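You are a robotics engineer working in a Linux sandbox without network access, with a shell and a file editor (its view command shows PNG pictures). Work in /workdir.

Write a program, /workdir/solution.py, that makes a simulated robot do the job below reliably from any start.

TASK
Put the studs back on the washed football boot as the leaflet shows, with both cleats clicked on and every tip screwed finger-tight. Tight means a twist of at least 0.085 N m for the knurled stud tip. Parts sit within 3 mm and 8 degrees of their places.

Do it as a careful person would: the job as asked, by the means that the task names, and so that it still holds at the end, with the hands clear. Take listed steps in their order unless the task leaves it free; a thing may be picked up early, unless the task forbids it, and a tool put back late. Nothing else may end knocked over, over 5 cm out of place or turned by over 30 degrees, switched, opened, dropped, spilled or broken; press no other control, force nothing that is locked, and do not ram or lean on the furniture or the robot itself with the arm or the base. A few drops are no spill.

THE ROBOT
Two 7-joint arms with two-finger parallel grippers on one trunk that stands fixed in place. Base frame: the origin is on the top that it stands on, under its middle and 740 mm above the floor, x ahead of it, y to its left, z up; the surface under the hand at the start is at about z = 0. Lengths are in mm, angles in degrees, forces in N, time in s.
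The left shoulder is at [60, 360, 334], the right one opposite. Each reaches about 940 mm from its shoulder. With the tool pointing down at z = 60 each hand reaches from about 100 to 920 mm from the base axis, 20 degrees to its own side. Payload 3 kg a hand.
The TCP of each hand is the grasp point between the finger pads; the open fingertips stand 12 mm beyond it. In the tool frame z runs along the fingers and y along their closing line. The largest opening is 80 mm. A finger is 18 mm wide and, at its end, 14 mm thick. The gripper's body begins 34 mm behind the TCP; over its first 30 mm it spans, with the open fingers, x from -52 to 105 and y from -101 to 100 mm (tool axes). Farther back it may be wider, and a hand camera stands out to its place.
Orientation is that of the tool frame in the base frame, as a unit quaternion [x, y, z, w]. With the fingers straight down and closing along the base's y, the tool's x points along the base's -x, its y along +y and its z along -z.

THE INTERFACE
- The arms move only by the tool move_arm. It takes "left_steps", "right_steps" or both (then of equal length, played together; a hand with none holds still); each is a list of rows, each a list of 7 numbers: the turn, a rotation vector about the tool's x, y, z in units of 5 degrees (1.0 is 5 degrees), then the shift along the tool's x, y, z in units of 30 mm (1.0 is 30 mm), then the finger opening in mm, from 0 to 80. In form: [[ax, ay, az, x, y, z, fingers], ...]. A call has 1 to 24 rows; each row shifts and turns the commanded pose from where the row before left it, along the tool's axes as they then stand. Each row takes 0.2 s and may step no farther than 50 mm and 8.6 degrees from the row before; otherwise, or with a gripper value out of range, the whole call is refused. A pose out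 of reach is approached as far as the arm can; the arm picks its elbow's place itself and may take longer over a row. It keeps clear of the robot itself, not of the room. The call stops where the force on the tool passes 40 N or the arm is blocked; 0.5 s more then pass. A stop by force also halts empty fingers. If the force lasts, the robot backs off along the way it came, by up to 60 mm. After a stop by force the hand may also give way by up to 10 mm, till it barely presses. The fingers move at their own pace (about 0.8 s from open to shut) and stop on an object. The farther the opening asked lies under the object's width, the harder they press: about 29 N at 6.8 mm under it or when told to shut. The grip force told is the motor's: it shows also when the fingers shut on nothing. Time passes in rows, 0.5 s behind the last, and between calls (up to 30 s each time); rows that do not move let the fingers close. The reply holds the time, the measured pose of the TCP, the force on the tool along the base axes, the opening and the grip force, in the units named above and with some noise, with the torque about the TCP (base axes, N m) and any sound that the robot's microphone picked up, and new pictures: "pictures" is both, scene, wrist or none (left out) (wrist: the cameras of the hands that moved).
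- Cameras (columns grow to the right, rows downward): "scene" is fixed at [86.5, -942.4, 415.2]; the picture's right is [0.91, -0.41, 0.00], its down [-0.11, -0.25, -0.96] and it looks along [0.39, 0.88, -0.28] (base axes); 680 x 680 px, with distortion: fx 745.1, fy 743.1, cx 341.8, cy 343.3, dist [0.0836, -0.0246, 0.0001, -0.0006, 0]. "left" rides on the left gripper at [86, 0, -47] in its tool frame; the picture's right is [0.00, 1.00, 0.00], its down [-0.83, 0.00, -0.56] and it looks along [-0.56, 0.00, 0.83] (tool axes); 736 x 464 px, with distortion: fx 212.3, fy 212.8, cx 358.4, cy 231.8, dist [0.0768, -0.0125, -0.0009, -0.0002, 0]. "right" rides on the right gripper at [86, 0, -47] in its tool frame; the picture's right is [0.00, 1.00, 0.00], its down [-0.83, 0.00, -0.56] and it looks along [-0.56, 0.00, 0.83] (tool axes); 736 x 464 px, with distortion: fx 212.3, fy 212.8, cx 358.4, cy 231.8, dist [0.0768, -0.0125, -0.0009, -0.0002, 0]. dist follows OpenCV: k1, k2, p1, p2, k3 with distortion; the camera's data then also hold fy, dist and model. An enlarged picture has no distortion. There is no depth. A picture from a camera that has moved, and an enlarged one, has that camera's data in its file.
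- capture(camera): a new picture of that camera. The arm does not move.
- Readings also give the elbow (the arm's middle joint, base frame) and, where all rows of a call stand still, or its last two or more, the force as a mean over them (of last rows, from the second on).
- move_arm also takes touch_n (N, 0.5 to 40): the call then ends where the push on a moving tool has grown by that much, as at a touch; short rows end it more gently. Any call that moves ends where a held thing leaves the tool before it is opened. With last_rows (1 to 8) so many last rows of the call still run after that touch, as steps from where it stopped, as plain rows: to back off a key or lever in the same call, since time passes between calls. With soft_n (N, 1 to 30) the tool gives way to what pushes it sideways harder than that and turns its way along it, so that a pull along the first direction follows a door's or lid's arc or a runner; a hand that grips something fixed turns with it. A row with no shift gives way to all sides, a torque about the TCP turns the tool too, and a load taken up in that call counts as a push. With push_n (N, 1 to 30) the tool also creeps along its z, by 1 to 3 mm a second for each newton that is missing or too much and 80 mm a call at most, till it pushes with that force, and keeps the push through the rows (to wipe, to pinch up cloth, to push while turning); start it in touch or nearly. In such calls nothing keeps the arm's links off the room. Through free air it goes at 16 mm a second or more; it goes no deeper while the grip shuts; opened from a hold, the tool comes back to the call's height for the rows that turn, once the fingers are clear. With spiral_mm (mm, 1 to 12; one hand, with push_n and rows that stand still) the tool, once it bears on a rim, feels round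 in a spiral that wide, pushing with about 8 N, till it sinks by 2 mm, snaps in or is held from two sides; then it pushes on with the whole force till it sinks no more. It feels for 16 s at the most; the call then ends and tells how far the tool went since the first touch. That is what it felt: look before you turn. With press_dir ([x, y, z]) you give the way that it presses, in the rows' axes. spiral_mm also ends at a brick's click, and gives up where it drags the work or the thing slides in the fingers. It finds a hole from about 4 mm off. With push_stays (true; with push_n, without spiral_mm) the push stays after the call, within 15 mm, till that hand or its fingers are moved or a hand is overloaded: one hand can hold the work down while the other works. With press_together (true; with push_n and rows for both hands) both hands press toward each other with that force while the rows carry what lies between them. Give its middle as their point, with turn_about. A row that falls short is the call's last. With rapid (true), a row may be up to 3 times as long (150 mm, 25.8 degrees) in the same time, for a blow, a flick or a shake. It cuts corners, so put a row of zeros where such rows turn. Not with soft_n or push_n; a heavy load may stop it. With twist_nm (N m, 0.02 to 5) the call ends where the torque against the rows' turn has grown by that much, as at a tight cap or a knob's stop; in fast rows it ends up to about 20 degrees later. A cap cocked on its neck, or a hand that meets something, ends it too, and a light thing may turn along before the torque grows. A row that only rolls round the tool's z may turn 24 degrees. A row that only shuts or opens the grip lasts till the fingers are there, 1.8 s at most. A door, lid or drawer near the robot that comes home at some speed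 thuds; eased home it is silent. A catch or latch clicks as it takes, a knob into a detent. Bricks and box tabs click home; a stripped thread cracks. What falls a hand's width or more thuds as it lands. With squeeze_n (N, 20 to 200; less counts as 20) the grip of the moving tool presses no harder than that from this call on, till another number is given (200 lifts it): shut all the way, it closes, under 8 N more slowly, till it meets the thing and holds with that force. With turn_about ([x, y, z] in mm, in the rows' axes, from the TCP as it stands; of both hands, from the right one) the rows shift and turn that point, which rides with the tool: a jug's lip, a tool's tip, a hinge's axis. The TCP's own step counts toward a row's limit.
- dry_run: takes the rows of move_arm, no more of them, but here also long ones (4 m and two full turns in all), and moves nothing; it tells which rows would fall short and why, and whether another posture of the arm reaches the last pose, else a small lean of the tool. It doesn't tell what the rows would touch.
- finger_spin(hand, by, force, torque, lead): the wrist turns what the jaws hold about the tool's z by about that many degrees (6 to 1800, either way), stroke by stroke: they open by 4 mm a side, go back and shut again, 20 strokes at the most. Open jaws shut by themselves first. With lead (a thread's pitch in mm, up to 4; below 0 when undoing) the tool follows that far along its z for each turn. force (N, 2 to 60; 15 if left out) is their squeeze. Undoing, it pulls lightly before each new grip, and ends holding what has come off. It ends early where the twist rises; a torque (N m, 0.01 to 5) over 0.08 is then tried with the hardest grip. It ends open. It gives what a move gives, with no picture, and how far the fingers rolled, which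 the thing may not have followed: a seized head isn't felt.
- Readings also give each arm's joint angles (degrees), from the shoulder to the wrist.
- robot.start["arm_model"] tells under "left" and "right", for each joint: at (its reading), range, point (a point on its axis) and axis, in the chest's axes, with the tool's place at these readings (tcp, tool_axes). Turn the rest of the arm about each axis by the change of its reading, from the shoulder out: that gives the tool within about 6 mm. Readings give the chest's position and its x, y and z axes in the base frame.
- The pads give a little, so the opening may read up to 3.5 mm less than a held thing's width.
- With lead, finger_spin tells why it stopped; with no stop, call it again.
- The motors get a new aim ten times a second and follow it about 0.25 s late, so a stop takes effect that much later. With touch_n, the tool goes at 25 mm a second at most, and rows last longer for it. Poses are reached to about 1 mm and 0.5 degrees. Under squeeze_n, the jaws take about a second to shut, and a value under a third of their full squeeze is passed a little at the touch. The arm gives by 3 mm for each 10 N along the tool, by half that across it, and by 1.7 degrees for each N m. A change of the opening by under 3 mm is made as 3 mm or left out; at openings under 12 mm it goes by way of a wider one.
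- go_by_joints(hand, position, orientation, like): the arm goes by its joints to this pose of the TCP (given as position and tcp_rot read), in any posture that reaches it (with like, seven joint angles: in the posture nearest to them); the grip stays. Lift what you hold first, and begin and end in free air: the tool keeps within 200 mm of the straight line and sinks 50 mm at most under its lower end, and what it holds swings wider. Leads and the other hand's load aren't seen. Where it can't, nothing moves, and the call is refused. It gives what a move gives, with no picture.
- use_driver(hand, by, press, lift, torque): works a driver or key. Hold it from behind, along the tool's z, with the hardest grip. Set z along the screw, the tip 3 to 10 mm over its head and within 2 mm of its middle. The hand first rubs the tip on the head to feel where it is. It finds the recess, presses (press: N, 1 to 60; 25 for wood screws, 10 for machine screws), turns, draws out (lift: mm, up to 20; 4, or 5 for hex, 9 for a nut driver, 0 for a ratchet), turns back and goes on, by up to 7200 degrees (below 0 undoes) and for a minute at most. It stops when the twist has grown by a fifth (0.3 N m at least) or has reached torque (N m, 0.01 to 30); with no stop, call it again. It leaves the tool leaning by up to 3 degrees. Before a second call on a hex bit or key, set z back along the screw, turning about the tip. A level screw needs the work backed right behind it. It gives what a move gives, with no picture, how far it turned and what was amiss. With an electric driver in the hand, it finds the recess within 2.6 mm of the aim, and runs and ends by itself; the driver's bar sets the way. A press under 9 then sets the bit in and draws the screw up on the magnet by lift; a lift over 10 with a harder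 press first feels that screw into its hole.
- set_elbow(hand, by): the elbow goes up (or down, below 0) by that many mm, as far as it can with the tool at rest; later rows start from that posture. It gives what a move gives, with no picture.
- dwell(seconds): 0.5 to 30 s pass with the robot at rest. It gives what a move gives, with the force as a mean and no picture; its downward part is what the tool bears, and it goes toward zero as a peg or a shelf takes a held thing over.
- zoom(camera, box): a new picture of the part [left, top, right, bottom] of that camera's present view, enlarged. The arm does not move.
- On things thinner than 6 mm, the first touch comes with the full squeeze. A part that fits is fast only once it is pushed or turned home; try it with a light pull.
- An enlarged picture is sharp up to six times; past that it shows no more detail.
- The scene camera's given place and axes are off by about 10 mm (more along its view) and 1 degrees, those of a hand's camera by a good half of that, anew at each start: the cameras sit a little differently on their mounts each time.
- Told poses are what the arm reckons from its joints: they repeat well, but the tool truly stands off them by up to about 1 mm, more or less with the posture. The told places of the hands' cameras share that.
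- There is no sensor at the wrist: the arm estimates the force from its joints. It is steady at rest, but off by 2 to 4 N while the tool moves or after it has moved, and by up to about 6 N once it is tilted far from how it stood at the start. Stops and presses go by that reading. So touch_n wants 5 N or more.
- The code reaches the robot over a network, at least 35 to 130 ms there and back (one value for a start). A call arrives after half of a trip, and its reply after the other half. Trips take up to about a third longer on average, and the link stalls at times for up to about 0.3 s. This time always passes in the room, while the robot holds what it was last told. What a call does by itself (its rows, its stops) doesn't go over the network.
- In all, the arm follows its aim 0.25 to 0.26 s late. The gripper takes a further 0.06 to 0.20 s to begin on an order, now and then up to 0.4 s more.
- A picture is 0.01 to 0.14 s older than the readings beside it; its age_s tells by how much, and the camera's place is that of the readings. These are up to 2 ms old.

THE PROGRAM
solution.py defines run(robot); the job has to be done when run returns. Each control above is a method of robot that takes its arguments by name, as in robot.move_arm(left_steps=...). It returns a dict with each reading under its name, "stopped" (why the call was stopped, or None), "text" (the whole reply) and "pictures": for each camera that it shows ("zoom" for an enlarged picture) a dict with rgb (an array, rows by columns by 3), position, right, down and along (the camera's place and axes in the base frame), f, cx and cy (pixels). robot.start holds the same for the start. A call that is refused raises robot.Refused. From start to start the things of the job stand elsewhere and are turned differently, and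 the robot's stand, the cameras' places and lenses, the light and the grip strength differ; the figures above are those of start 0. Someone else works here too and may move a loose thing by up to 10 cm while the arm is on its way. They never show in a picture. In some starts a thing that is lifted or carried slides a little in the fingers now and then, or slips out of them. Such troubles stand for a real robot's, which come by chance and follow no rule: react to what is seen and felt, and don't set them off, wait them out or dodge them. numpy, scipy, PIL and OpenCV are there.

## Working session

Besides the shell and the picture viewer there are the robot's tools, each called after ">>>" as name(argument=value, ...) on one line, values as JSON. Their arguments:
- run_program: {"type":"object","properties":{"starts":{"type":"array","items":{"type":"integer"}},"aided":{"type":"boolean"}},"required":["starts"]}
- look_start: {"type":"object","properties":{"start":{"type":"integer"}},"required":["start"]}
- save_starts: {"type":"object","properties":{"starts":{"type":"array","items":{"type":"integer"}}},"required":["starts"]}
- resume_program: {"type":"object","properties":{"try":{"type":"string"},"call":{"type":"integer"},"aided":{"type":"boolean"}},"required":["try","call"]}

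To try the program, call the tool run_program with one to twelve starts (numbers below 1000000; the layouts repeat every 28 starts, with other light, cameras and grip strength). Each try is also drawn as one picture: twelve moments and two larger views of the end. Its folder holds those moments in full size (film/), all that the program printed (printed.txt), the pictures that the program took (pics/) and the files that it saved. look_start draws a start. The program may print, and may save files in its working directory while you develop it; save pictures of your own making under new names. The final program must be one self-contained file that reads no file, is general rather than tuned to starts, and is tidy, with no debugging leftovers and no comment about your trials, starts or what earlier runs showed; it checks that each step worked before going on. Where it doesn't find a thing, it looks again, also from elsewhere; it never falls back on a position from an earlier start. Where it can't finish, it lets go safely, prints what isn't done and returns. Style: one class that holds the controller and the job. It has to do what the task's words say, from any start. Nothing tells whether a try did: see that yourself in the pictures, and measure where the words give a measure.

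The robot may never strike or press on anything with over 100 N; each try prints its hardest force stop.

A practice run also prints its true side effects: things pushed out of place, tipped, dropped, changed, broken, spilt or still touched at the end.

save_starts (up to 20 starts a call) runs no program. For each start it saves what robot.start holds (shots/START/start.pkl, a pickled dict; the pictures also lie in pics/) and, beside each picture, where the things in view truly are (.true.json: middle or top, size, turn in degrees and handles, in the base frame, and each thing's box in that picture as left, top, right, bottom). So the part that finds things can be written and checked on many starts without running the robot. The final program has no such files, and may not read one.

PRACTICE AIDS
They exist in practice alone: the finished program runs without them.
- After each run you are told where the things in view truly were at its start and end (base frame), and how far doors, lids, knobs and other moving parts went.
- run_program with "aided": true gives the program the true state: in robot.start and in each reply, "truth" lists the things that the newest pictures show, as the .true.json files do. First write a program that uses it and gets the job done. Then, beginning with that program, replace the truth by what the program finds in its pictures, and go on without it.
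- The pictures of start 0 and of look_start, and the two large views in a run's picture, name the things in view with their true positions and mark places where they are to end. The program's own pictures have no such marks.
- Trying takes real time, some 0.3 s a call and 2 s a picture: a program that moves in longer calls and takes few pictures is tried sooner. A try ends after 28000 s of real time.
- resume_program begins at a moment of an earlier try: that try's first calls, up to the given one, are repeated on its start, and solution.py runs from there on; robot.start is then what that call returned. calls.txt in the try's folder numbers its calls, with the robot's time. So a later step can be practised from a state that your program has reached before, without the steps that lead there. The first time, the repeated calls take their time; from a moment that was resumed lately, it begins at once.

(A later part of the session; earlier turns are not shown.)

```bash
cd /workdir && sed -n 1770,1882p solution.py
```

```text
            reply = self.call("finger_spin", hand=hand, by=400, force=60, torque=twist, lead=PITCH)
            if "rose to the torque" in (reply["stopped"] or ""):
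                return
        raise Trouble("the tip does not get tight")

    def excess(self, hand, kind, seat):
        """Feels with shut fingertips how far the top of what is on a seat stands above where it should."""
        level = self.on_sole(hand, seat)[2] + TOPS[kind] + FINGERTIP
        self.glide(hand, np.r_[self.pose(hand)[0][:2], level + 9])
        self.fingers(hand, 0)
        self.feel_down(hand, level - 4)
        return self.pose(hand)[0][2] - level

    def make_good(self, hand, kind, seat):
        """Tells whether an earlier attempt has left its part on the seat; if so, it drives the part home.

        It goes by feel; a collar stands so little over its bush that a look helps to decide.
        """
        self.fingers(hand, 0)
        self.enter(self.plan_seat(hand, kind, seat))
        if len(self.open_bushes(seat)) > 2:
            self.sight_bushes(hand, self.open_bushes(seat)[1:5])
        bare = kind in COLLARS and self.bare(self.zoom(hand, self.on_sole(hand, seat), 20), self.on_sole(hand, seat))
        excess = self.excess(hand, kind, seat)
        if excess < (-SEATED / 2 if bare else -SEATED):
            self.begun.remove((kind, *seat))
            self.leave(hand)
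            self.survey([self.on_sole(hand, seat)])
            return False
        if kind == "cleat":
            self.press_home(hand)
        elif kind == "tip":
            self.glide(hand, self.pose(hand)[0] + 3 * UP)
            self.fingers(hand, 21)
            self.descend(hand, self.on_sole(hand, seat) + (RIM + 16.3 + excess) * UP, (8, 5, 2.5, 0))
            self.tighten(hand)
        else:
            self.press(hand, 8, WRIGGLE)
        return True

    def next_step(self):
        """Puts the next part on its seat and checks that it is home."""
        kind, seat = self.pending()[0]
        plans = {hand: self.plan_seat(hand, kind, seat) for hand in self.sole}
        hands = sorted(filter(plans.get, plans), key=lambda hand: plans[hand]["cost"])
        if not hands:
            raise Trouble(f"no hand reaches the seat of the {NAMES[kind]}")
        hand = hands[0]
        if (kind, *seat) not in self.begun or not self.make_good(hand, kind, seat):
            hand = self.fetch(kind, hands)
            self.begun.add((kind, *seat))
            self.enter(self.plan_seat(hand, kind, seat))
            {"cleat": self.click_on, "tip": self.screw_in}.get(kind, self.slip_on)(hand, seat)
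        if abs(self.excess(hand, kind, seat)) > SEATED:
            raise Trouble(f"the {NAMES[kind]} is not home")
        self.done[tuple(seat)], self.underway = kind, None
        self.leave(hand)

    def pending(self):
        """The leaflet's steps that are still to be done."""
        return [(kind, seat) for kind, seat in STEPS if self.done.get(tuple(seat)) not in (kind, "tip")]

    def recover(self):
        """Gets both hands out and empty after a step that did not work, and looks for what has moved or fallen."""
        self.failed += filter(None, [self.underway])
        self.underway = None
        for hand in HANDS:
            if not self.held[hand] and not self.opening[hand] and self.state[f"{hand}_width"] > EMPTY:
                self.fingers(hand, 21)
            self.leave(hand)
        if self.adrift:
            self.find_boot_again()
        for hand in filter(self.held.get, HANDS):
            self.put_aside(hand, HANDS)
        while self.lost:
            self.survey([self.lost.pop()])

    def persist(self, step, *arguments):
        """Does a step, and tries again from free air when it does not work."""
        for tries_left in range(7, -1, -1):
            try:
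                self.recover()
                return step(*arguments)
            except (Trouble, self.robot.Refused) as trouble:
                if not tries_left:
                    raise Trouble(trouble) from None
                print(f"Trying again: {trouble}")

    def withdraw(self):
        """Takes both arms clear of the work."""
        for hand in HANDS:
            self.park(hand, AFAR)

    def run(self):
        """Does the whole job and tells what is left undone."""
        try:
            for hand in HANDS:
                self.persist(self.get_bearings, hand)
            self.persist(self.take_stock)
            while self.pending():
                self.persist(self.next_step)
        except Trouble as trouble:
            print(f"Giving up: {trouble}")
        try:
            self.persist(self.withdraw)
        except Trouble as trouble:
            print(f"The arms stay where they are: {trouble}")
        undone = ", ".join(NAMES[kind] for kind, _ in self.pending())
        print(f"Not fitted: {undone}" if undone else "All studs are on the boot.")


def run(robot):
    BootJob(robot).run()
```

>>> run_program(starts=[197,198,203,205,206,209,210,214,219,221,222,223], aided=false)

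```text
start 197: the program ran to its end; ended at 4264 s after 2576 calls; force stops 0; side effects: none; picture: runs/054_start197/film.png
truly, at the start (base frame, mm): orange stud collar middle [375.0, 419.0, 21.0], turned -114.0 degrees; orange stud collar middle [354.0, 373.0, 21.0], turned -114.0 degrees; white stud collar middle [334.0, 328.0, 20.0], turned -114.0 degrees; white stud collar middle [313.0, 282.0, 20.0], turned -114.0 degrees; white stud collar middle [420.0, 398.0, 20.0], turned -114.0 degrees; white stud collar middle [400.0, 353.0, 20.0], turned -114.0 degrees; blue cleat middle [157.0, 209.0, 7.0], turned -35.0 degrees; knurled stud tip middle [149.0, -261.0, 8.0], turned 63.0 degrees; knurled stud tip middle [168.0, 82.0, 8.0], turned -78.0 degrees; knurled stud tip middle [176.0, -315.0, 8.0], turned 58.0 degrees; knurled stud tip middle [154.0, -167.0, 8.0], turned 121.0 degrees; knurled stud tip middle [358.0, -307.0, 8.0], turned 95.0 degrees; knurled stud tip middle [191.0, -189.0, 8.0], turned -7.0 degrees; boot leaflet middle [532.0, -119.0, 133.0], turned -74.0 degrees; football boot middle [240.0, 50.0, 96.0], turned -90.0 degrees; peg board middle [367.0, 340.0, 10.0], turned -114.0 degrees
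truly, at the end (base frame, mm): 
Trying again: the tip slipped out of the fingers
Trying again: there is no free way for the left arm
Trying again: the cleat slipped out of the fingers
Trying again: the tip slipped out of the fingers
Trying again: no tip is to be found within reach
Trying again: no tip is to be found within reach
Trying again: no tip is to be found within reach
Trying again: no tip is to be found within reach
Trying again: no tip is to be found within reach
Trying again: no tip is to be found within reach
Trying again: no tip is to be found within reach
Giving up: no tip is to be found within reach
Not fitted: tip

start 198: the program ran to its end; ended at 2556 s after 1422 calls; force stops 0; side effects: none; picture: runs/054_start198/film.png
truly, at the start (base frame, mm): orange stud collar middle [355.0, 288.0, 21.0], turned -110.0 degrees; orange stud collar middle [338.0, 240.0, 21.0], turned -110.0 degrees; white stud collar middle [321.0, 193.0, 20.0], turned -110.0 degrees; white stud collar middle [304.0, 146.0, 20.0], turned -110.0 degrees; white stud collar middle [402.0, 271.0, 20.0], turned -110.0 degrees; white stud collar middle [385.0, 224.0, 20.0], turned -110.0 degrees; blue cleat middle [236.0, 282.0, 7.0], turned -141.0 degrees; knurled stud tip middle [378.0, -12.0, 8.0], turned -50.0 degrees; knurled stud tip middle [315.0, -468.0, 8.0], turned -54.0 degrees; knurled stud tip middle [385.0, -225.0, 8.0], turned 161.0 degrees; knurled stud tip middle [376.0, -254.0, 8.0], turned -84.0 degrees; knurled stud tip middle [434.0, -143.0, 8.0], turned -84.0 degrees; football boot middle [290.0, -100.0, 96.0], turned -90.0 degrees; boot leaflet middle [513.0, -442.0, 133.0], turned -89.0 degrees; peg board middle [353.0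, 208.0, 10.0], turned -110.0 degrees
truly, at the end (base frame, mm): orange stud collar middle [268.0, -9.0, 149.0], turned -170.0 degrees; orange stud collar middle [310.0, -9.0, 149.0], turned -159.0 degrees; white stud collar middle [317.0, -106.0, 147.0], turned 8.0 degrees; white stud collar middle [261.0, -106.0, 147.0], turned 150.0 degrees; white stud collar middle [318.0, -151.0, 146.0], turned 130.0 degrees; white stud collar middle [260.0, -151.0, 147.0], turned -136.0 degrees; blue cleat middle [289.0, -128.0, 150.0], turned -101.0 degrees; blue cleat middle [286.0, -190.0, 150.0], turned -43.0 degrees; knurled stud tip middle [318.0, -150.0, 152.0], turned 160.0 degrees; knurled stud tip middle [261.0, -105.0, 153.0], turned 30.0 degrees; knurled stud tip middle [310.0, -9.0, 156.0], turned -163.0 degrees; knurled stud tip middle [260.0, -150.0, 152.0], turned -53.0 degrees; knurled stud tip middle [317.0, -105.0, 153.0], turned 171.0 degrees; knurled stud tip middle [268.0, -9.0, 156.0], turned 139.0 degrees
Trying again: the bushes are not where they were
Trying again: the bushes are not where they were
Trying again: the bushes are not where they were
Trying again: the bushes are not where they were
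Trying again: the bushes are not where they were
Trying again: the bushes are not where they were
Trying again: the bushes are not where they were
All studs are on the boot.

start 203: the program ran to its end; ended at 1769 s after 994 calls; force stops 0; side effects: none; picture: runs/054_start203/film.png
truly, at the start (base frame, mm): orange stud collar middle [363.0, 374.0, 21.0], turned -83.0 degrees; orange stud collar middle [369.0, 324.0, 21.0], turned -83.0 degrees; white stud collar middle [375.0, 275.0, 20.0], turned -83.0 degrees; white stud collar middle [381.0, 225.0, 20.0], turned -83.0 degrees; white stud collar middle [412.0, 380.0, 20.0], turned -83.0 degrees; white stud collar middle [419.0, 331.0, 20.0], turned -83.0 degrees; blue cleat middle [414.0, 25.0, 7.0], turned -27.0 degrees; blue cleat middle [372.0, 147.0, 7.0], turned -95.0 degrees; knurled stud tip middle [356.0, -307.0, 8.0], turned 119.0 degrees; knurled stud tip middle [219.0, -264.0, 8.0], turned -108.0 degrees; knurled stud tip middle [383.0, -48.0, 8.0], turned 106.0 degrees; knurled stud tip middle [408.0, -173.0, 8.0], turned 99.0 degrees; knurled stud tip middle [209.0, -64.0, 8.0], turned 126.0 degrees; boot leaflet middle [583.0, -150.0, 133.0], turned -88.0 degrees
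truly, at the end (base frame, mm): orange stud collar middle [309.0, 137.0, 149.0], turned 128.0 degrees; orange stud collar middle [267.0, 137.0, 149.0], turned 126.0 degrees; white stud collar middle [261.0, 42.0, 147.0], turned -141.0 degrees; white stud collar middle [316.0, 42.0, 147.0], turned 67.0 degrees; white stud collar middle [318.0, -3.0, 146.0], turned 15.0 degrees; white stud collar middle [261.0, -4.0, 146.0], turned -101.0 degrees; blue cleat middle [289.0, 19.0, 150.0], turned 37.0 degrees; blue cleat middle [287.0, -43.0, 150.0], turned -4.0 degrees; knurled stud tip middle [267.0, 137.0, 156.0], turned -100.0 degrees; knurled stud tip middle [309.0, 138.0, 156.0], turned 65.0 degrees; knurled stud tip middle [317.0, 42.0, 152.0], turned 11.0 degrees; knurled stud tip middle [260.0, -4.0, 152.0], turned 35.0 degrees; knurled stud tip middle [261.0, 41.0, 153.0], turned 5.0 degrees; knurled stud tip middle [318.0, -3.0, 152.0], turned -130.0 degrees
Trying again: the tip slipped out of the fingers
All studs are on the boot.

start 205: the program ran to its end; ended at 1624 s after 904 calls; force stops 0; side effects: none; picture: runs/054_start205/film.png
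truly, at the start (base frame, mm): orange stud collar middle [401.0, 350.0, 21.0], turned -111.0 degrees; orange stud collar middle [383.0, 304.0, 21.0], turned -111.0 degrees; white stud collar middle [365.0, 257.0, 20.0], turned -111.0 degrees; white stud collar middle [347.0, 210.0, 20.0], turned -111.0 degrees; white stud collar middle [448.0, 332.0, 20.0], turned -111.0 degrees; white stud collar middle [430.0, 285.0, 20.0], turned -111.0 degrees; blue cleat middle [436.0, 99.0, 7.0], turned 29.0 degrees; knurled stud tip middle [223.0, -313.0, 8.0], turned 146.0 degrees; knurled stud tip middle [384.0, -18.0, 8.0], turned 174.0 degrees; peg board middle [398.0, 271.0, 10.0], turned -111.0 degrees; football boot middle [290.0, 50.0, 96.0], turned -90.0 degrees; boot leaflet middle [495.0, -317.0, 133.0], turned -87.0 degrees
truly, at the end (base frame, mm): orange stud collar middle [315.0, 140.0, 149.0], turned 78.0 degrees; orange stud collar middle [274.0, 141.0, 149.0], turned 136.0 degrees; white stud collar middle [264.0, 45.0, 147.0], turned 149.0 degrees; white stud collar middle [319.0, -2.0, 146.0], turned -37.0 degrees; white stud collar middle [262.0, 0.0, 147.0], turned -120.0 degrees; white stud collar middle [319.0, 43.0, 147.0], turned 50.0 degrees; blue cleat middle [287.0, -41.0, 150.0], turned 15.0 degrees; blue cleat middle [291.0, 22.0, 150.0], turned 115.0 degrees; knurled stud tip middle [264.0, 45.0, 153.0], turned -11.0 degrees; knurled stud tip middle [320.0, 43.0, 153.0], turned -12.0 degrees; knurled stud tip middle [262.0, 0.0, 152.0], turned 39.0 degrees; knurled stud tip middle [320.0, -2.0, 152.0], turned -40.0 degrees; knurled stud tip middle [273.0, 141.0, 156.0], turned -133.0 degrees; knurled stud tip middle [315.0, 140.0, 156.0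], turned 0.0 degrees
All studs are on the boot.

start 206: the program ran to its end; ended at 2675 s after 1299 calls; force stops 0; side effects: none; picture: runs/054_start206/film.png
truly, at the start (base frame, mm): orange stud collar middle [295.0, 537.0, 21.0], turned -90.0 degrees; orange stud collar middle [295.0, 487.0, 21.0], turned -90.0 degrees; white stud collar middle [296.0, 437.0, 20.0], turned -90.0 degrees; white stud collar middle [296.0, 387.0, 20.0], turned -90.0 degrees; white stud collar middle [345.0, 537.0, 20.0], turned -90.0 degrees; white stud collar middle [345.0, 487.0, 20.0], turned -90.0 degrees; blue cleat middle [411.0, 335.0, 7.0], turned -131.0 degrees; blue cleat middle [251.0, 513.0, 7.0], turned -58.0 degrees; knurled stud tip middle [369.0, 76.0, 8.0], turned -46.0 degrees; knurled stud tip middle [231.0, 213.0, 8.0], turned -11.0 degrees; knurled stud tip middle [264.0, -243.0, 8.0], turned -3.0 degrees; knurled stud tip middle [239.0, -128.0, 8.0], turned -88.0 degrees; knurled stud tip middle [315.0, -4.0, 8.0], turned 90.0 degrees; knurled stud tip middle [219.0, 84.0, 8.0], turned -89.0 degrees; football boot middle [290.0, 150.0, 96.0], turned -90.0 degrees; boot leaflet middle [528.0, -95.0, 133.0], turned -86.0 degrees
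truly, at the end (base frame, mm): orange stud collar middle [312.0, 237.0, 149.0], turned -170.0 degrees; orange stud collar middle [271.0, 239.0, 149.0], turned 78.0 degrees; white stud collar middle [260.0, 97.0, 146.0], turned -98.0 degrees; white stud collar middle [262.0, 143.0, 147.0], turned -176.0 degrees; white stud collar middle [317.0, 142.0, 147.0], turned 64.0 degrees; white stud collar middle [318.0, 97.0, 146.0], turned 155.0 degrees; blue cleat middle [290.0, 120.0, 150.0], turned -71.0 degrees; blue cleat middle [285.0, 57.0, 150.0], turned 68.0 degrees; knurled stud tip middle [313.0, 238.0, 156.0], turned -81.0 degrees; knurled stud tip middle [271.0, 238.0, 156.0], turned -157.0 degrees; knurled stud tip middle [262.0, 143.0, 153.0], turned -155.0 degrees; knurled stud tip middle [318.0, 97.0, 152.0], turned 159.0 degrees; knurled stud tip middle [260.0, 98.0, 152.0], turned 31.0 degrees; knurled stud tip middle [318.0, 142.0, 153.0], turned 115.0 degrees
Trying again: the tip slipped out of the fingers
Trying again: the white collar slipped out of the fingers
Trying again: the tip does not get tight
All studs are on the boot.

start 209: the program ran to its end; ended at 1790 s after 935 calls; force stops 0; side effects: none; picture: runs/054_start209/film.png
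truly, at the start (base frame, mm): orange stud collar middle [236.0, 268.0, 21.0], turned -59.0 degrees; orange stud collar middle [262.0, 225.0, 21.0], turned -59.0 degrees; white stud collar middle [287.0, 182.0, 20.0], turned -59.0 degrees; white stud collar middle [313.0, 139.0, 20.0], turned -59.0 degrees; white stud collar middle [279.0, 294.0, 20.0], turned -59.0 degrees; white stud collar middle [305.0, 251.0, 20.0], turned -59.0 degrees; blue cleat middle [443.0, 62.0, 7.0], turned 127.0 degrees; blue cleat middle [273.0, 362.0, 7.0], turned -62.0 degrees; knurled stud tip middle [226.0, -116.0, 8.0], turned -168.0 degrees; knurled stud tip middle [298.0, -301.0, 8.0], turned -87.0 degrees; knurled stud tip middle [239.0, -181.0, 8.0], turned 125.0 degrees; knurled stud tip middle [386.0, -118.0, 8.0], turned 150.0 degrees; knurled stud tip middle [224.0, -262.0, 8.0], turned -88.0 degrees; knurled stud tip middle [257.0, -335.0, 8.0], turned 136.0 degrees; boot leaflet middle [577.0, -222.0, 133.0], turned -84.0 degrees; football boot middle [290.0, -50.0, 96.0], turned -90.0 degrees
truly, at the end (base frame, mm): orange stud collar middle [311.0, 43.0, 149.0], turned -139.0 degrees; orange stud collar middle [268.0, 43.0, 149.0], turned -91.0 degrees; white stud collar middle [262.0, -53.0, 147.0], turned -164.0 degrees; white stud collar middle [317.0, -54.0, 147.0], turned 70.0 degrees; white stud collar middle [319.0, -98.0, 147.0], turned 124.0 degrees; white stud collar middle [261.0, -99.0, 147.0], turned 46.0 degrees; blue cleat middle [290.0, -76.0, 150.0], turned -127.0 degrees; blue cleat middle [287.0, -139.0, 150.0], turned 111.0 degrees; knurled stud tip middle [319.0, -99.0, 152.0], turned 128.0 degrees; knurled stud tip middle [262.0, -54.0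, 153.0], turned -111.0 degrees; knurled stud tip middle [318.0, -54.0, 153.0], turned 18.0 degrees; knurled stud tip middle [261.0, -99.0, 152.0], turned 45.0 degrees; knurled stud tip middle [310.0, 42.0, 156.0], turned 81.0 degrees; knurled stud tip middle [268.0, 42.0, 156.0], turned -45.0 degrees
Trying again: the tip slipped out of the fingers
Trying again: the tip does not reach its bush
Trying again: the tip slipped out of the fingers
All studs are on the boot.

start 210: the program ran to its end; ended at 3480 s after 1494 calls; force stops 0; side effects: none; picture: runs/054_start210/film.png
truly, at the start (base frame, mm): orange stud collar middle [381.0, 212.0, 21.0], turned -130.0 degrees; orange stud collar middle [349.0, 174.0, 21.0], turned -130.0 degrees; white stud collar middle [317.0, 135.0, 20.0], turned -130.0 degrees; white stud collar middle [285.0, 97.0, 20.0], turned -130.0 degrees; white stud collar middle [420.0, 180.0, 20.0], turned -130.0 degrees; white stud collar middle [388.0, 142.0, 20.0], turned -130.0 degrees; blue cleat middle [210.0, -98.0, 7.0], turned -94.0 degrees; blue cleat middle [236.0, -239.0, 7.0], turned -20.0 degrees; knurled stud tip middle [335.0, -522.0, 8.0], turned -105.0 degrees; knurled stud tip middle [259.0, -77.0, 18.0], turned -143.0 degrees; knurled stud tip middle [400.0, -261.0, 8.0], turned 6.0 degrees; knurled stud tip middle [375.0, -158.0, 8.0], turned -97.0 degrees; knurled stud tip middle [300.0, -496.0, 8.0], turned 85.0 degrees; knurled stud tip middle [272.0, -530.0, 8.0], turned 158.0 degrees; boot leaflet middle [566.0, -318.0, 133.0], turned -89.0 degrees; football boot middle [290.0, -150.0, 96.0], turned -90.0 degrees
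truly, at the end (base frame, mm): orange stud collar middle [266.0, -62.0, 149.0], turned -154.0 degrees; orange stud collar middle [308.0, -61.0, 149.0], turned 53.0 degrees; white stud collar middle [316.0, -157.0, 147.0], turned -32.0 degrees; white stud collar middle [260.0, -203.0, 146.0], turned -175.0 degrees; white stud collar middle [260.0, -158.0, 147.0], turned 144.0 degrees; white stud collar middle [318.0, -202.0, 146.0], turned -82.0 degrees; blue cleat middle [287.0, -242.0, 150.0], turned -133.0 degrees; blue cleat middle [289.0, -180.0, 150.0], turned -150.0 degrees; knurled stud tip middle [261.0, -158.0, 153.0], turned 121.0 degrees; knurled stud tip middle [318.0, -202.0, 152.0], turned 71.0 degrees; knurled stud tip middle [308.0, -61.0, 156.0], turned -162.0 degrees; knurled stud tip middle [266.0, -62.0, 156.0], turned 104.0 degrees; knurled stud tip middle [260.0, -203.0, 152.0], turned -73.0 degrees; knurled stud tip middle [316.0, -157.0, 152.0], turned 147.0 degrees
Trying again: the fingers met something beside the tip
Trying again: no tip is to be found within reach
Trying again: no tip is to be found within reach
Trying again: no tip is to be found within reach
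All studs are on the boot.

start 214: the program ran to its end; ended at 1854 s after 964 calls; force stops 1, the hardest at 40 N; side effects: none; picture: runs/054_start214/film.png
truly, at the start (base frame, mm): orange stud collar middle [214.0, 276.0, 21.0], turned -121.0 degrees; orange stud collar middle [188.0, 233.0, 21.0], turned -121.0 degrees; white stud collar middle [162.0, 190.0, 20.0], turned -121.0 degrees; white stud collar middle [136.0, 148.0, 20.0], turned -121.0 degrees; white stud collar middle [257.0, 249.0, 20.0], turned -121.0 degrees; white stud collar middle [230.0, 207.0, 20.0], turned -121.0 degrees; blue cleat middle [437.0, 224.0, 7.0], turned -111.0 degrees; blue cleat middle [444.0, 82.0, 7.0], turned -44.0 degrees; knurled stud tip middle [352.0, -110.0, 8.0], turned -116.0 degrees; knurled stud tip middle [414.0, -301.0, 8.0], turned 33.0 degrees; knurled stud tip middle [352.0, -197.0, 8.0], turned 24.0 degrees; knurled stud tip middle [186.0, -174.0, 8.0], turned 99.0 degrees; knurled stud tip middle [402.0, -95.0, 8.0], turned 142.0 degrees; knurled stud tip middle [276.0, -220.0, 8.0], turned 80.0 degrees; boot leaflet middle [581.0, -274.0, 133.0], turned -82.0 degrees; football boot middle [290.0, -50.0, 96.0], turned -90.0 degrees
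truly, at the end (base frame, mm): orange stud collar middle [316.0, 40.0, 149.0], turned 151.0 degrees; orange stud collar middle [274.0, 42.0, 149.0], turned -154.0 degrees; white stud collar middle [318.0, -56.0, 147.0], turned 178.0 degrees; white stud collar middle [260.0, -99.0, 147.0], turned -34.0 degrees; white stud collar middle [263.0, -54.0, 147.0], turned -125.0 degrees; white stud collar middle [317.0, -101.0, 147.0], turned 67.0 degrees; blue cleat middle [284.0, -140.0, 150.0], turned -80.0 degrees; blue cleat middle [290.0, -77.0, 150.0], turned 59.0 degrees; knurled stud tip middle [260.0, -99.0, 152.0], turned -149.0 degrees; knurled stud tip middle [263.0, -54.0, 153.0], turned -126.0 degrees; knurled stud tip middle [319.0, -56.0, 153.0], turned -98.0 degrees; knurled stud tip middle [274.0, 42.0, 156.0], turned 122.0 degrees; knurled stud tip middle [318.0, -101.0, 152.0], turned -63.0 degrees; knurled stud tip middle [316.0, 40.0, 156.0], turned 66.0 degrees
Trying again: the left hand met something
Trying again: the left hand met something
All studs are on the boot.

start 219: the program ran to its end; ended at 2025 s after 1110 calls; force stops 0; side effects: none; picture: runs/054_start219/film.png
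truly, at the start (base frame, mm): orange stud collar middle [209.0, 299.0, 21.0], turned -108.0 degrees; orange stud collar middle [193.0, 252.0, 21.0], turned -108.0 degrees; white stud collar middle [177.0, 204.0, 20.0], turned -108.0 degrees; white stud collar middle [162.0, 157.0, 20.0], turned -108.0 degrees; white stud collar middle [256.0, 284.0, 20.0], turned -108.0 degrees; white stud collar middle [240.0, 236.0, 20.0], turned -108.0 degrees; blue cleat middle [388.0, 105.0, 7.0], turned -163.0 degrees; blue cleat middle [369.0, 13.0, 7.0], turned -34.0 degrees; knurled stud tip middle [336.0, -176.0, 8.0], turned 123.0 degrees; knurled stud tip middle [180.0, -310.0, 8.0], turned 9.0 degrees; knurled stud tip middle [351.0, -113.0, 8.0], turned 28.0 degrees; boot leaflet middle [514.0, -338.0, 133.0], turned -96.0 degrees
truly, at the end (base frame, mm): orange stud collar middle [261.0, -9.0, 149.0], turned -102.0 degrees; orange stud collar middle [220.0, -8.0, 149.0], turned -145.0 degrees; white stud collar middle [211.0, -104.0, 147.0], turned -91.0 degrees; white stud collar middle [209.0, -149.0, 147.0], turned -96.0 degrees; white stud collar middle [268.0, -149.0, 147.0], turned 33.0 degrees; white stud collar middle [267.0, -104.0, 147.0], turned 164.0 degrees; blue cleat middle [235.0, -189.0, 150.0], turned -110.0 degrees; blue cleat middle [239.0, -127.0, 150.0], turned 61.0 degrees; knurled stud tip middle [268.0, -149.0, 152.0], turned -115.0 degrees; knurled stud tip middle [267.0, -104.0, 153.0], turned 100.0 degrees; knurled stud tip middle [220.0, -8.0, 156.0], turned -166.0 degrees; knurled stud tip middle [262.0, -8.0, 156.0], turned -164.0 degrees; knurled stud tip middle [210.0, -149.0, 152.0], turned -87.0 degrees; knurled stud tip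 middle [211.0, -104.0, 153.0], turned 147.0 degrees
Trying again: the white collar slipped out of the fingers
All studs are on the boot.

start 221: the program ran to its end; ended at 6452 s after 2903 calls; force stops 0; side effects: none; picture: runs/054_start221/film.png
truly, at the start (base frame, mm): orange stud collar middle [145.0, 237.0, 21.0], turned -74.0 degrees; orange stud collar middle [159.0, 188.0, 21.0], turned -74.0 degrees; white stud collar middle [172.0, 140.0, 20.0], turned -74.0 degrees; white stud collar middle [186.0, 92.0, 20.0], turned -74.0 degrees; white stud collar middle [193.0, 250.0, 20.0], turned -74.0 degrees; white stud collar middle [207.0, 202.0, 20.0], turned -74.0 degrees; blue cleat middle [340.0, 75.0, 7.0], turned -17.0 degrees; blue cleat middle [143.0, 9.0, 7.0], turned -21.0 degrees; knurled stud tip middle [118.0, -162.0, 8.0], turned 30.0 degrees; knurled stud tip middle [277.0, -276.0, 8.0], turned 105.0 degrees; knurled stud tip middle [299.0, -533.0, 8.0], turned 123.0 degrees; knurled stud tip middle [344.0, -93.0, 8.0], turned -124.0 degrees; knurled stud tip middle [321.0, -188.0, 8.0], turned -34.0 degrees; boot leaflet middle [511.0, -423.0, 133.0], turned -92.0 degrees; football boot middle [190.0, -150.0, 96.0], turned -90.0 degrees
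truly, at the end (base frame, mm): orange stud collar middle [215.0, -62.0, 149.0], turned -33.0 degrees; orange stud collar middle [173.0, -61.0, 149.0], turned -101.0 degrees; white stud collar middle [164.0, -157.0, 147.0], turned 58.0 degrees; white stud collar middle [219.0, -203.0, 146.0], turned -2.0 degrees; white stud collar middle [162.0, -202.0, 146.0], turned 18.0 degrees; white stud collar middle [219.0, -158.0, 147.0], turned 86.0 degrees; blue cleat middle [186.0, -242.0, 150.0], turned -70.0 degrees; blue cleat middle [191.0, -180.0, 150.0], turned 50.0 degrees; knurled stud tip middle [107.0, -203.0, 7.0], turned -14.0 degrees; knurled stud tip middle [219.0, -158.0, 153.0], turned 75.0 degrees; knurled stud tip middle [161.0, -202.0, 152.0], turned -143.0 degrees; knurled stud tip middle [215.0, -62.0, 156.0], turned 85.0 degrees; knurled stud tip middle [173.0, -61.0, 156.0], turned 140.0 degrees; knurled stud tip middle [163.0, -157.0, 153.0], turned -45.0 degrees
Trying again: the cleat slipped out of the fingers
Trying again: the white collar slipped out of the fingers
Trying again: the white collar slipped out of the fingers
Trying again: the tip slipped out of the fingers
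Trying again: no tip is to be found within reach
Trying again: no tip is to be found within reach
Trying again: no tip is to be found within reach
Trying again: no tip is to be found within reach
Trying again: no tip is to be found within reach
Trying again: no tip is to be found within reach
Trying again: no tip is to be found within reach
Giving up: no tip is to be found within reach
Not fitted: tip

start 222: the program ran to its end; ended at 2666 s after 1351 calls; force stops 0; side effects: none; picture: runs/054_start222/film.png
truly, at the start (base frame, mm): orange stud collar middle [313.0, 352.0, 21.0], turned -125.0 degrees; orange stud collar middle [285.0, 311.0, 21.0], turned -125.0 degrees; white stud collar middle [256.0, 270.0, 20.0], turned -125.0 degrees; white stud collar middle [228.0, 229.0, 20.0], turned -125.0 degrees; white stud collar middle [354.0, 323.0, 20.0], turned -125.0 degrees; white stud collar middle [326.0, 282.0, 20.0], turned -125.0 degrees; blue cleat middle [225.0, 188.0, 7.0], turned 46.0 degrees; blue cleat middle [127.0, 183.0, 7.0], turned 33.0 degrees; knurled stud tip middle [166.0, 190.0, 7.0], turned 167.0 degrees; knurled stud tip middle [249.0, -174.0, 8.0], turned 70.0 degrees; knurled stud tip middle [120.0, -240.0, 8.0], turned 96.0 degrees; knurled stud tip middle [134.0, -157.0, 8.0], turned 52.0 degrees; knurled stud tip middle [322.0, -66.0, 8.0], turned -115.0 degrees; knurled stud tip middle [226.0, -382.0, 8.0], turned -116.0 degrees; boot leaflet middle [511.0, -215.0, 133.0], turned -97.0 degrees; football boot middle [190.0, 0.0, 96.0], turned -90.0 degrees
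truly, at the end (base frame, mm): orange stud collar middle [216.0, 88.0, 149.0], turned 145.0 degrees; orange stud collar middle [174.0, 90.0, 149.0], turned 171.0 degrees; white stud collar middle [159.0, -50.0, 146.0], turned 116.0 degrees; white stud collar middle [162.0, -6.0, 147.0], turned -100.0 degrees; white stud collar middle [217.0, -53.0, 146.0], turned 4.0 degrees; white stud collar middle [399.0, 156.0, 4.0], turned -146.0 degrees; blue cleat middle [183.0, -91.0, 150.0], turned 157.0 degrees; blue cleat middle [189.0, -29.0, 150.0], turned 84.0 degrees; knurled stud tip middle [162.0, -6.0, 153.0], turned -144.0 degrees; knurled stud tip middle [159.0, -50.0, 152.0], turned 13.0 degrees; knurled stud tip middle [173.0, 90.0, 156.0], turned 75.0 degrees; knurled stud tip middle [217.0, -53.0, 152.0], turned -50.0 degrees; knurled stud tip middle [215.0, 88.0, 156.0], turned -80.0 degrees; knurled stud tip middle [218.0, -8.0, 153.0], turned -156.0 degrees
Trying again: the white collar has come off its bush
Trying again: the white collar has come off its bush
Trying again: there is no free way for the right arm
Trying again: there is no free way for the right arm
All studs are on the boot.

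start 223: the program ran to its end; ended at 1833 s after 1028 calls; force stops 0; side effects: none; picture: runs/054_start223/film.png
truly, at the start (base frame, mm): orange stud collar middle [275.0, 327.0, 21.0], turned -130.0 degrees; orange stud collar middle [243.0, 289.0, 21.0], turned -130.0 degrees; white stud collar middle [211.0, 250.0, 20.0], turned -130.0 degrees; white stud collar middle [180.0, 212.0, 20.0], turned -130.0 degrees; white stud collar middle [314.0, 295.0, 20.0], turned -130.0 degrees; white stud collar middle [282.0, 257.0, 20.0], turned -130.0 degrees; blue cleat middle [222.0, 6.0, 7.0], turned -4.0 degrees; blue cleat middle [205.0, 49.0, 7.0], turned -159.0 degrees; knurled stud tip middle [204.0, -124.0, 8.0], turned 115.0 degrees; knurled stud tip middle [424.0, -50.0, 8.0], turned -108.0 degrees; knurled stud tip middle [386.0, -138.0, 8.0], turned 43.0 degrees; knurled stud tip middle [382.0, -317.0, 8.0], turned 164.0 degrees; knurled stud tip middle [237.0, -257.0, 8.0], turned 161.0 degrees; knurled stud tip middle [200.0, -307.0, 8.0], turned 92.0 degrees; boot leaflet middle [593.0, -263.0, 133.0], turned -96.0 degrees
truly, at the end (base frame, mm): orange stud collar middle [314.0, 40.0, 149.0], turned 136.0 degrees; orange stud collar middle [273.0, 41.0, 149.0], turned -155.0 degrees; white stud collar middle [260.0, -100.0, 147.0], turned -55.0 degrees; white stud collar middle [299.0, -104.0, 147.0], turned 74.0 degrees; white stud collar middle [318.0, -57.0, 147.0], turned 91.0 degrees; white stud collar middle [263.0, -55.0, 147.0], turned -127.0 degrees; blue cleat middle [290.0, -78.0, 150.0], turned 157.0 degrees; blue cleat middle [284.0, -140.0, 150.0], turned -163.0 degrees; knurled stud tip middle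 [260.0, -99.0, 152.0], turned 125.0 degrees; knurled stud tip middle [318.0, -102.0, 152.0], turned 42.0 degrees; knurled stud tip middle [319.0, -57.0, 153.0], turned 3.0 degrees; knurled stud tip middle [273.0, 41.0, 156.0], turned -48.0 degrees; knurled stud tip middle [315.0, 40.0, 156.0], turned 112.0 degrees; knurled stud tip middle [263.0, -54.0, 153.0], turned -18.0 degrees
Trying again: the white collar has come off its bush
All studs are on the boot.
```

```bash
cd /workdir
ls runs/054_start222 runs/054_start222/film; ls runs/054_start222/pics | wc -l
```

```text
runs/054_start222:
calls.txt
film
film.png
pics
printed.txt
solution.py

runs/054_start222/film:
00_0s.png
01_49s.png
02_123s.png
03_220s.png
04_378s.png
05_579s.png
06_909s.png
07_1135s.png
08_1406s.png
09_1731s.png
10_2277s.png
11_2666s.png
306
```

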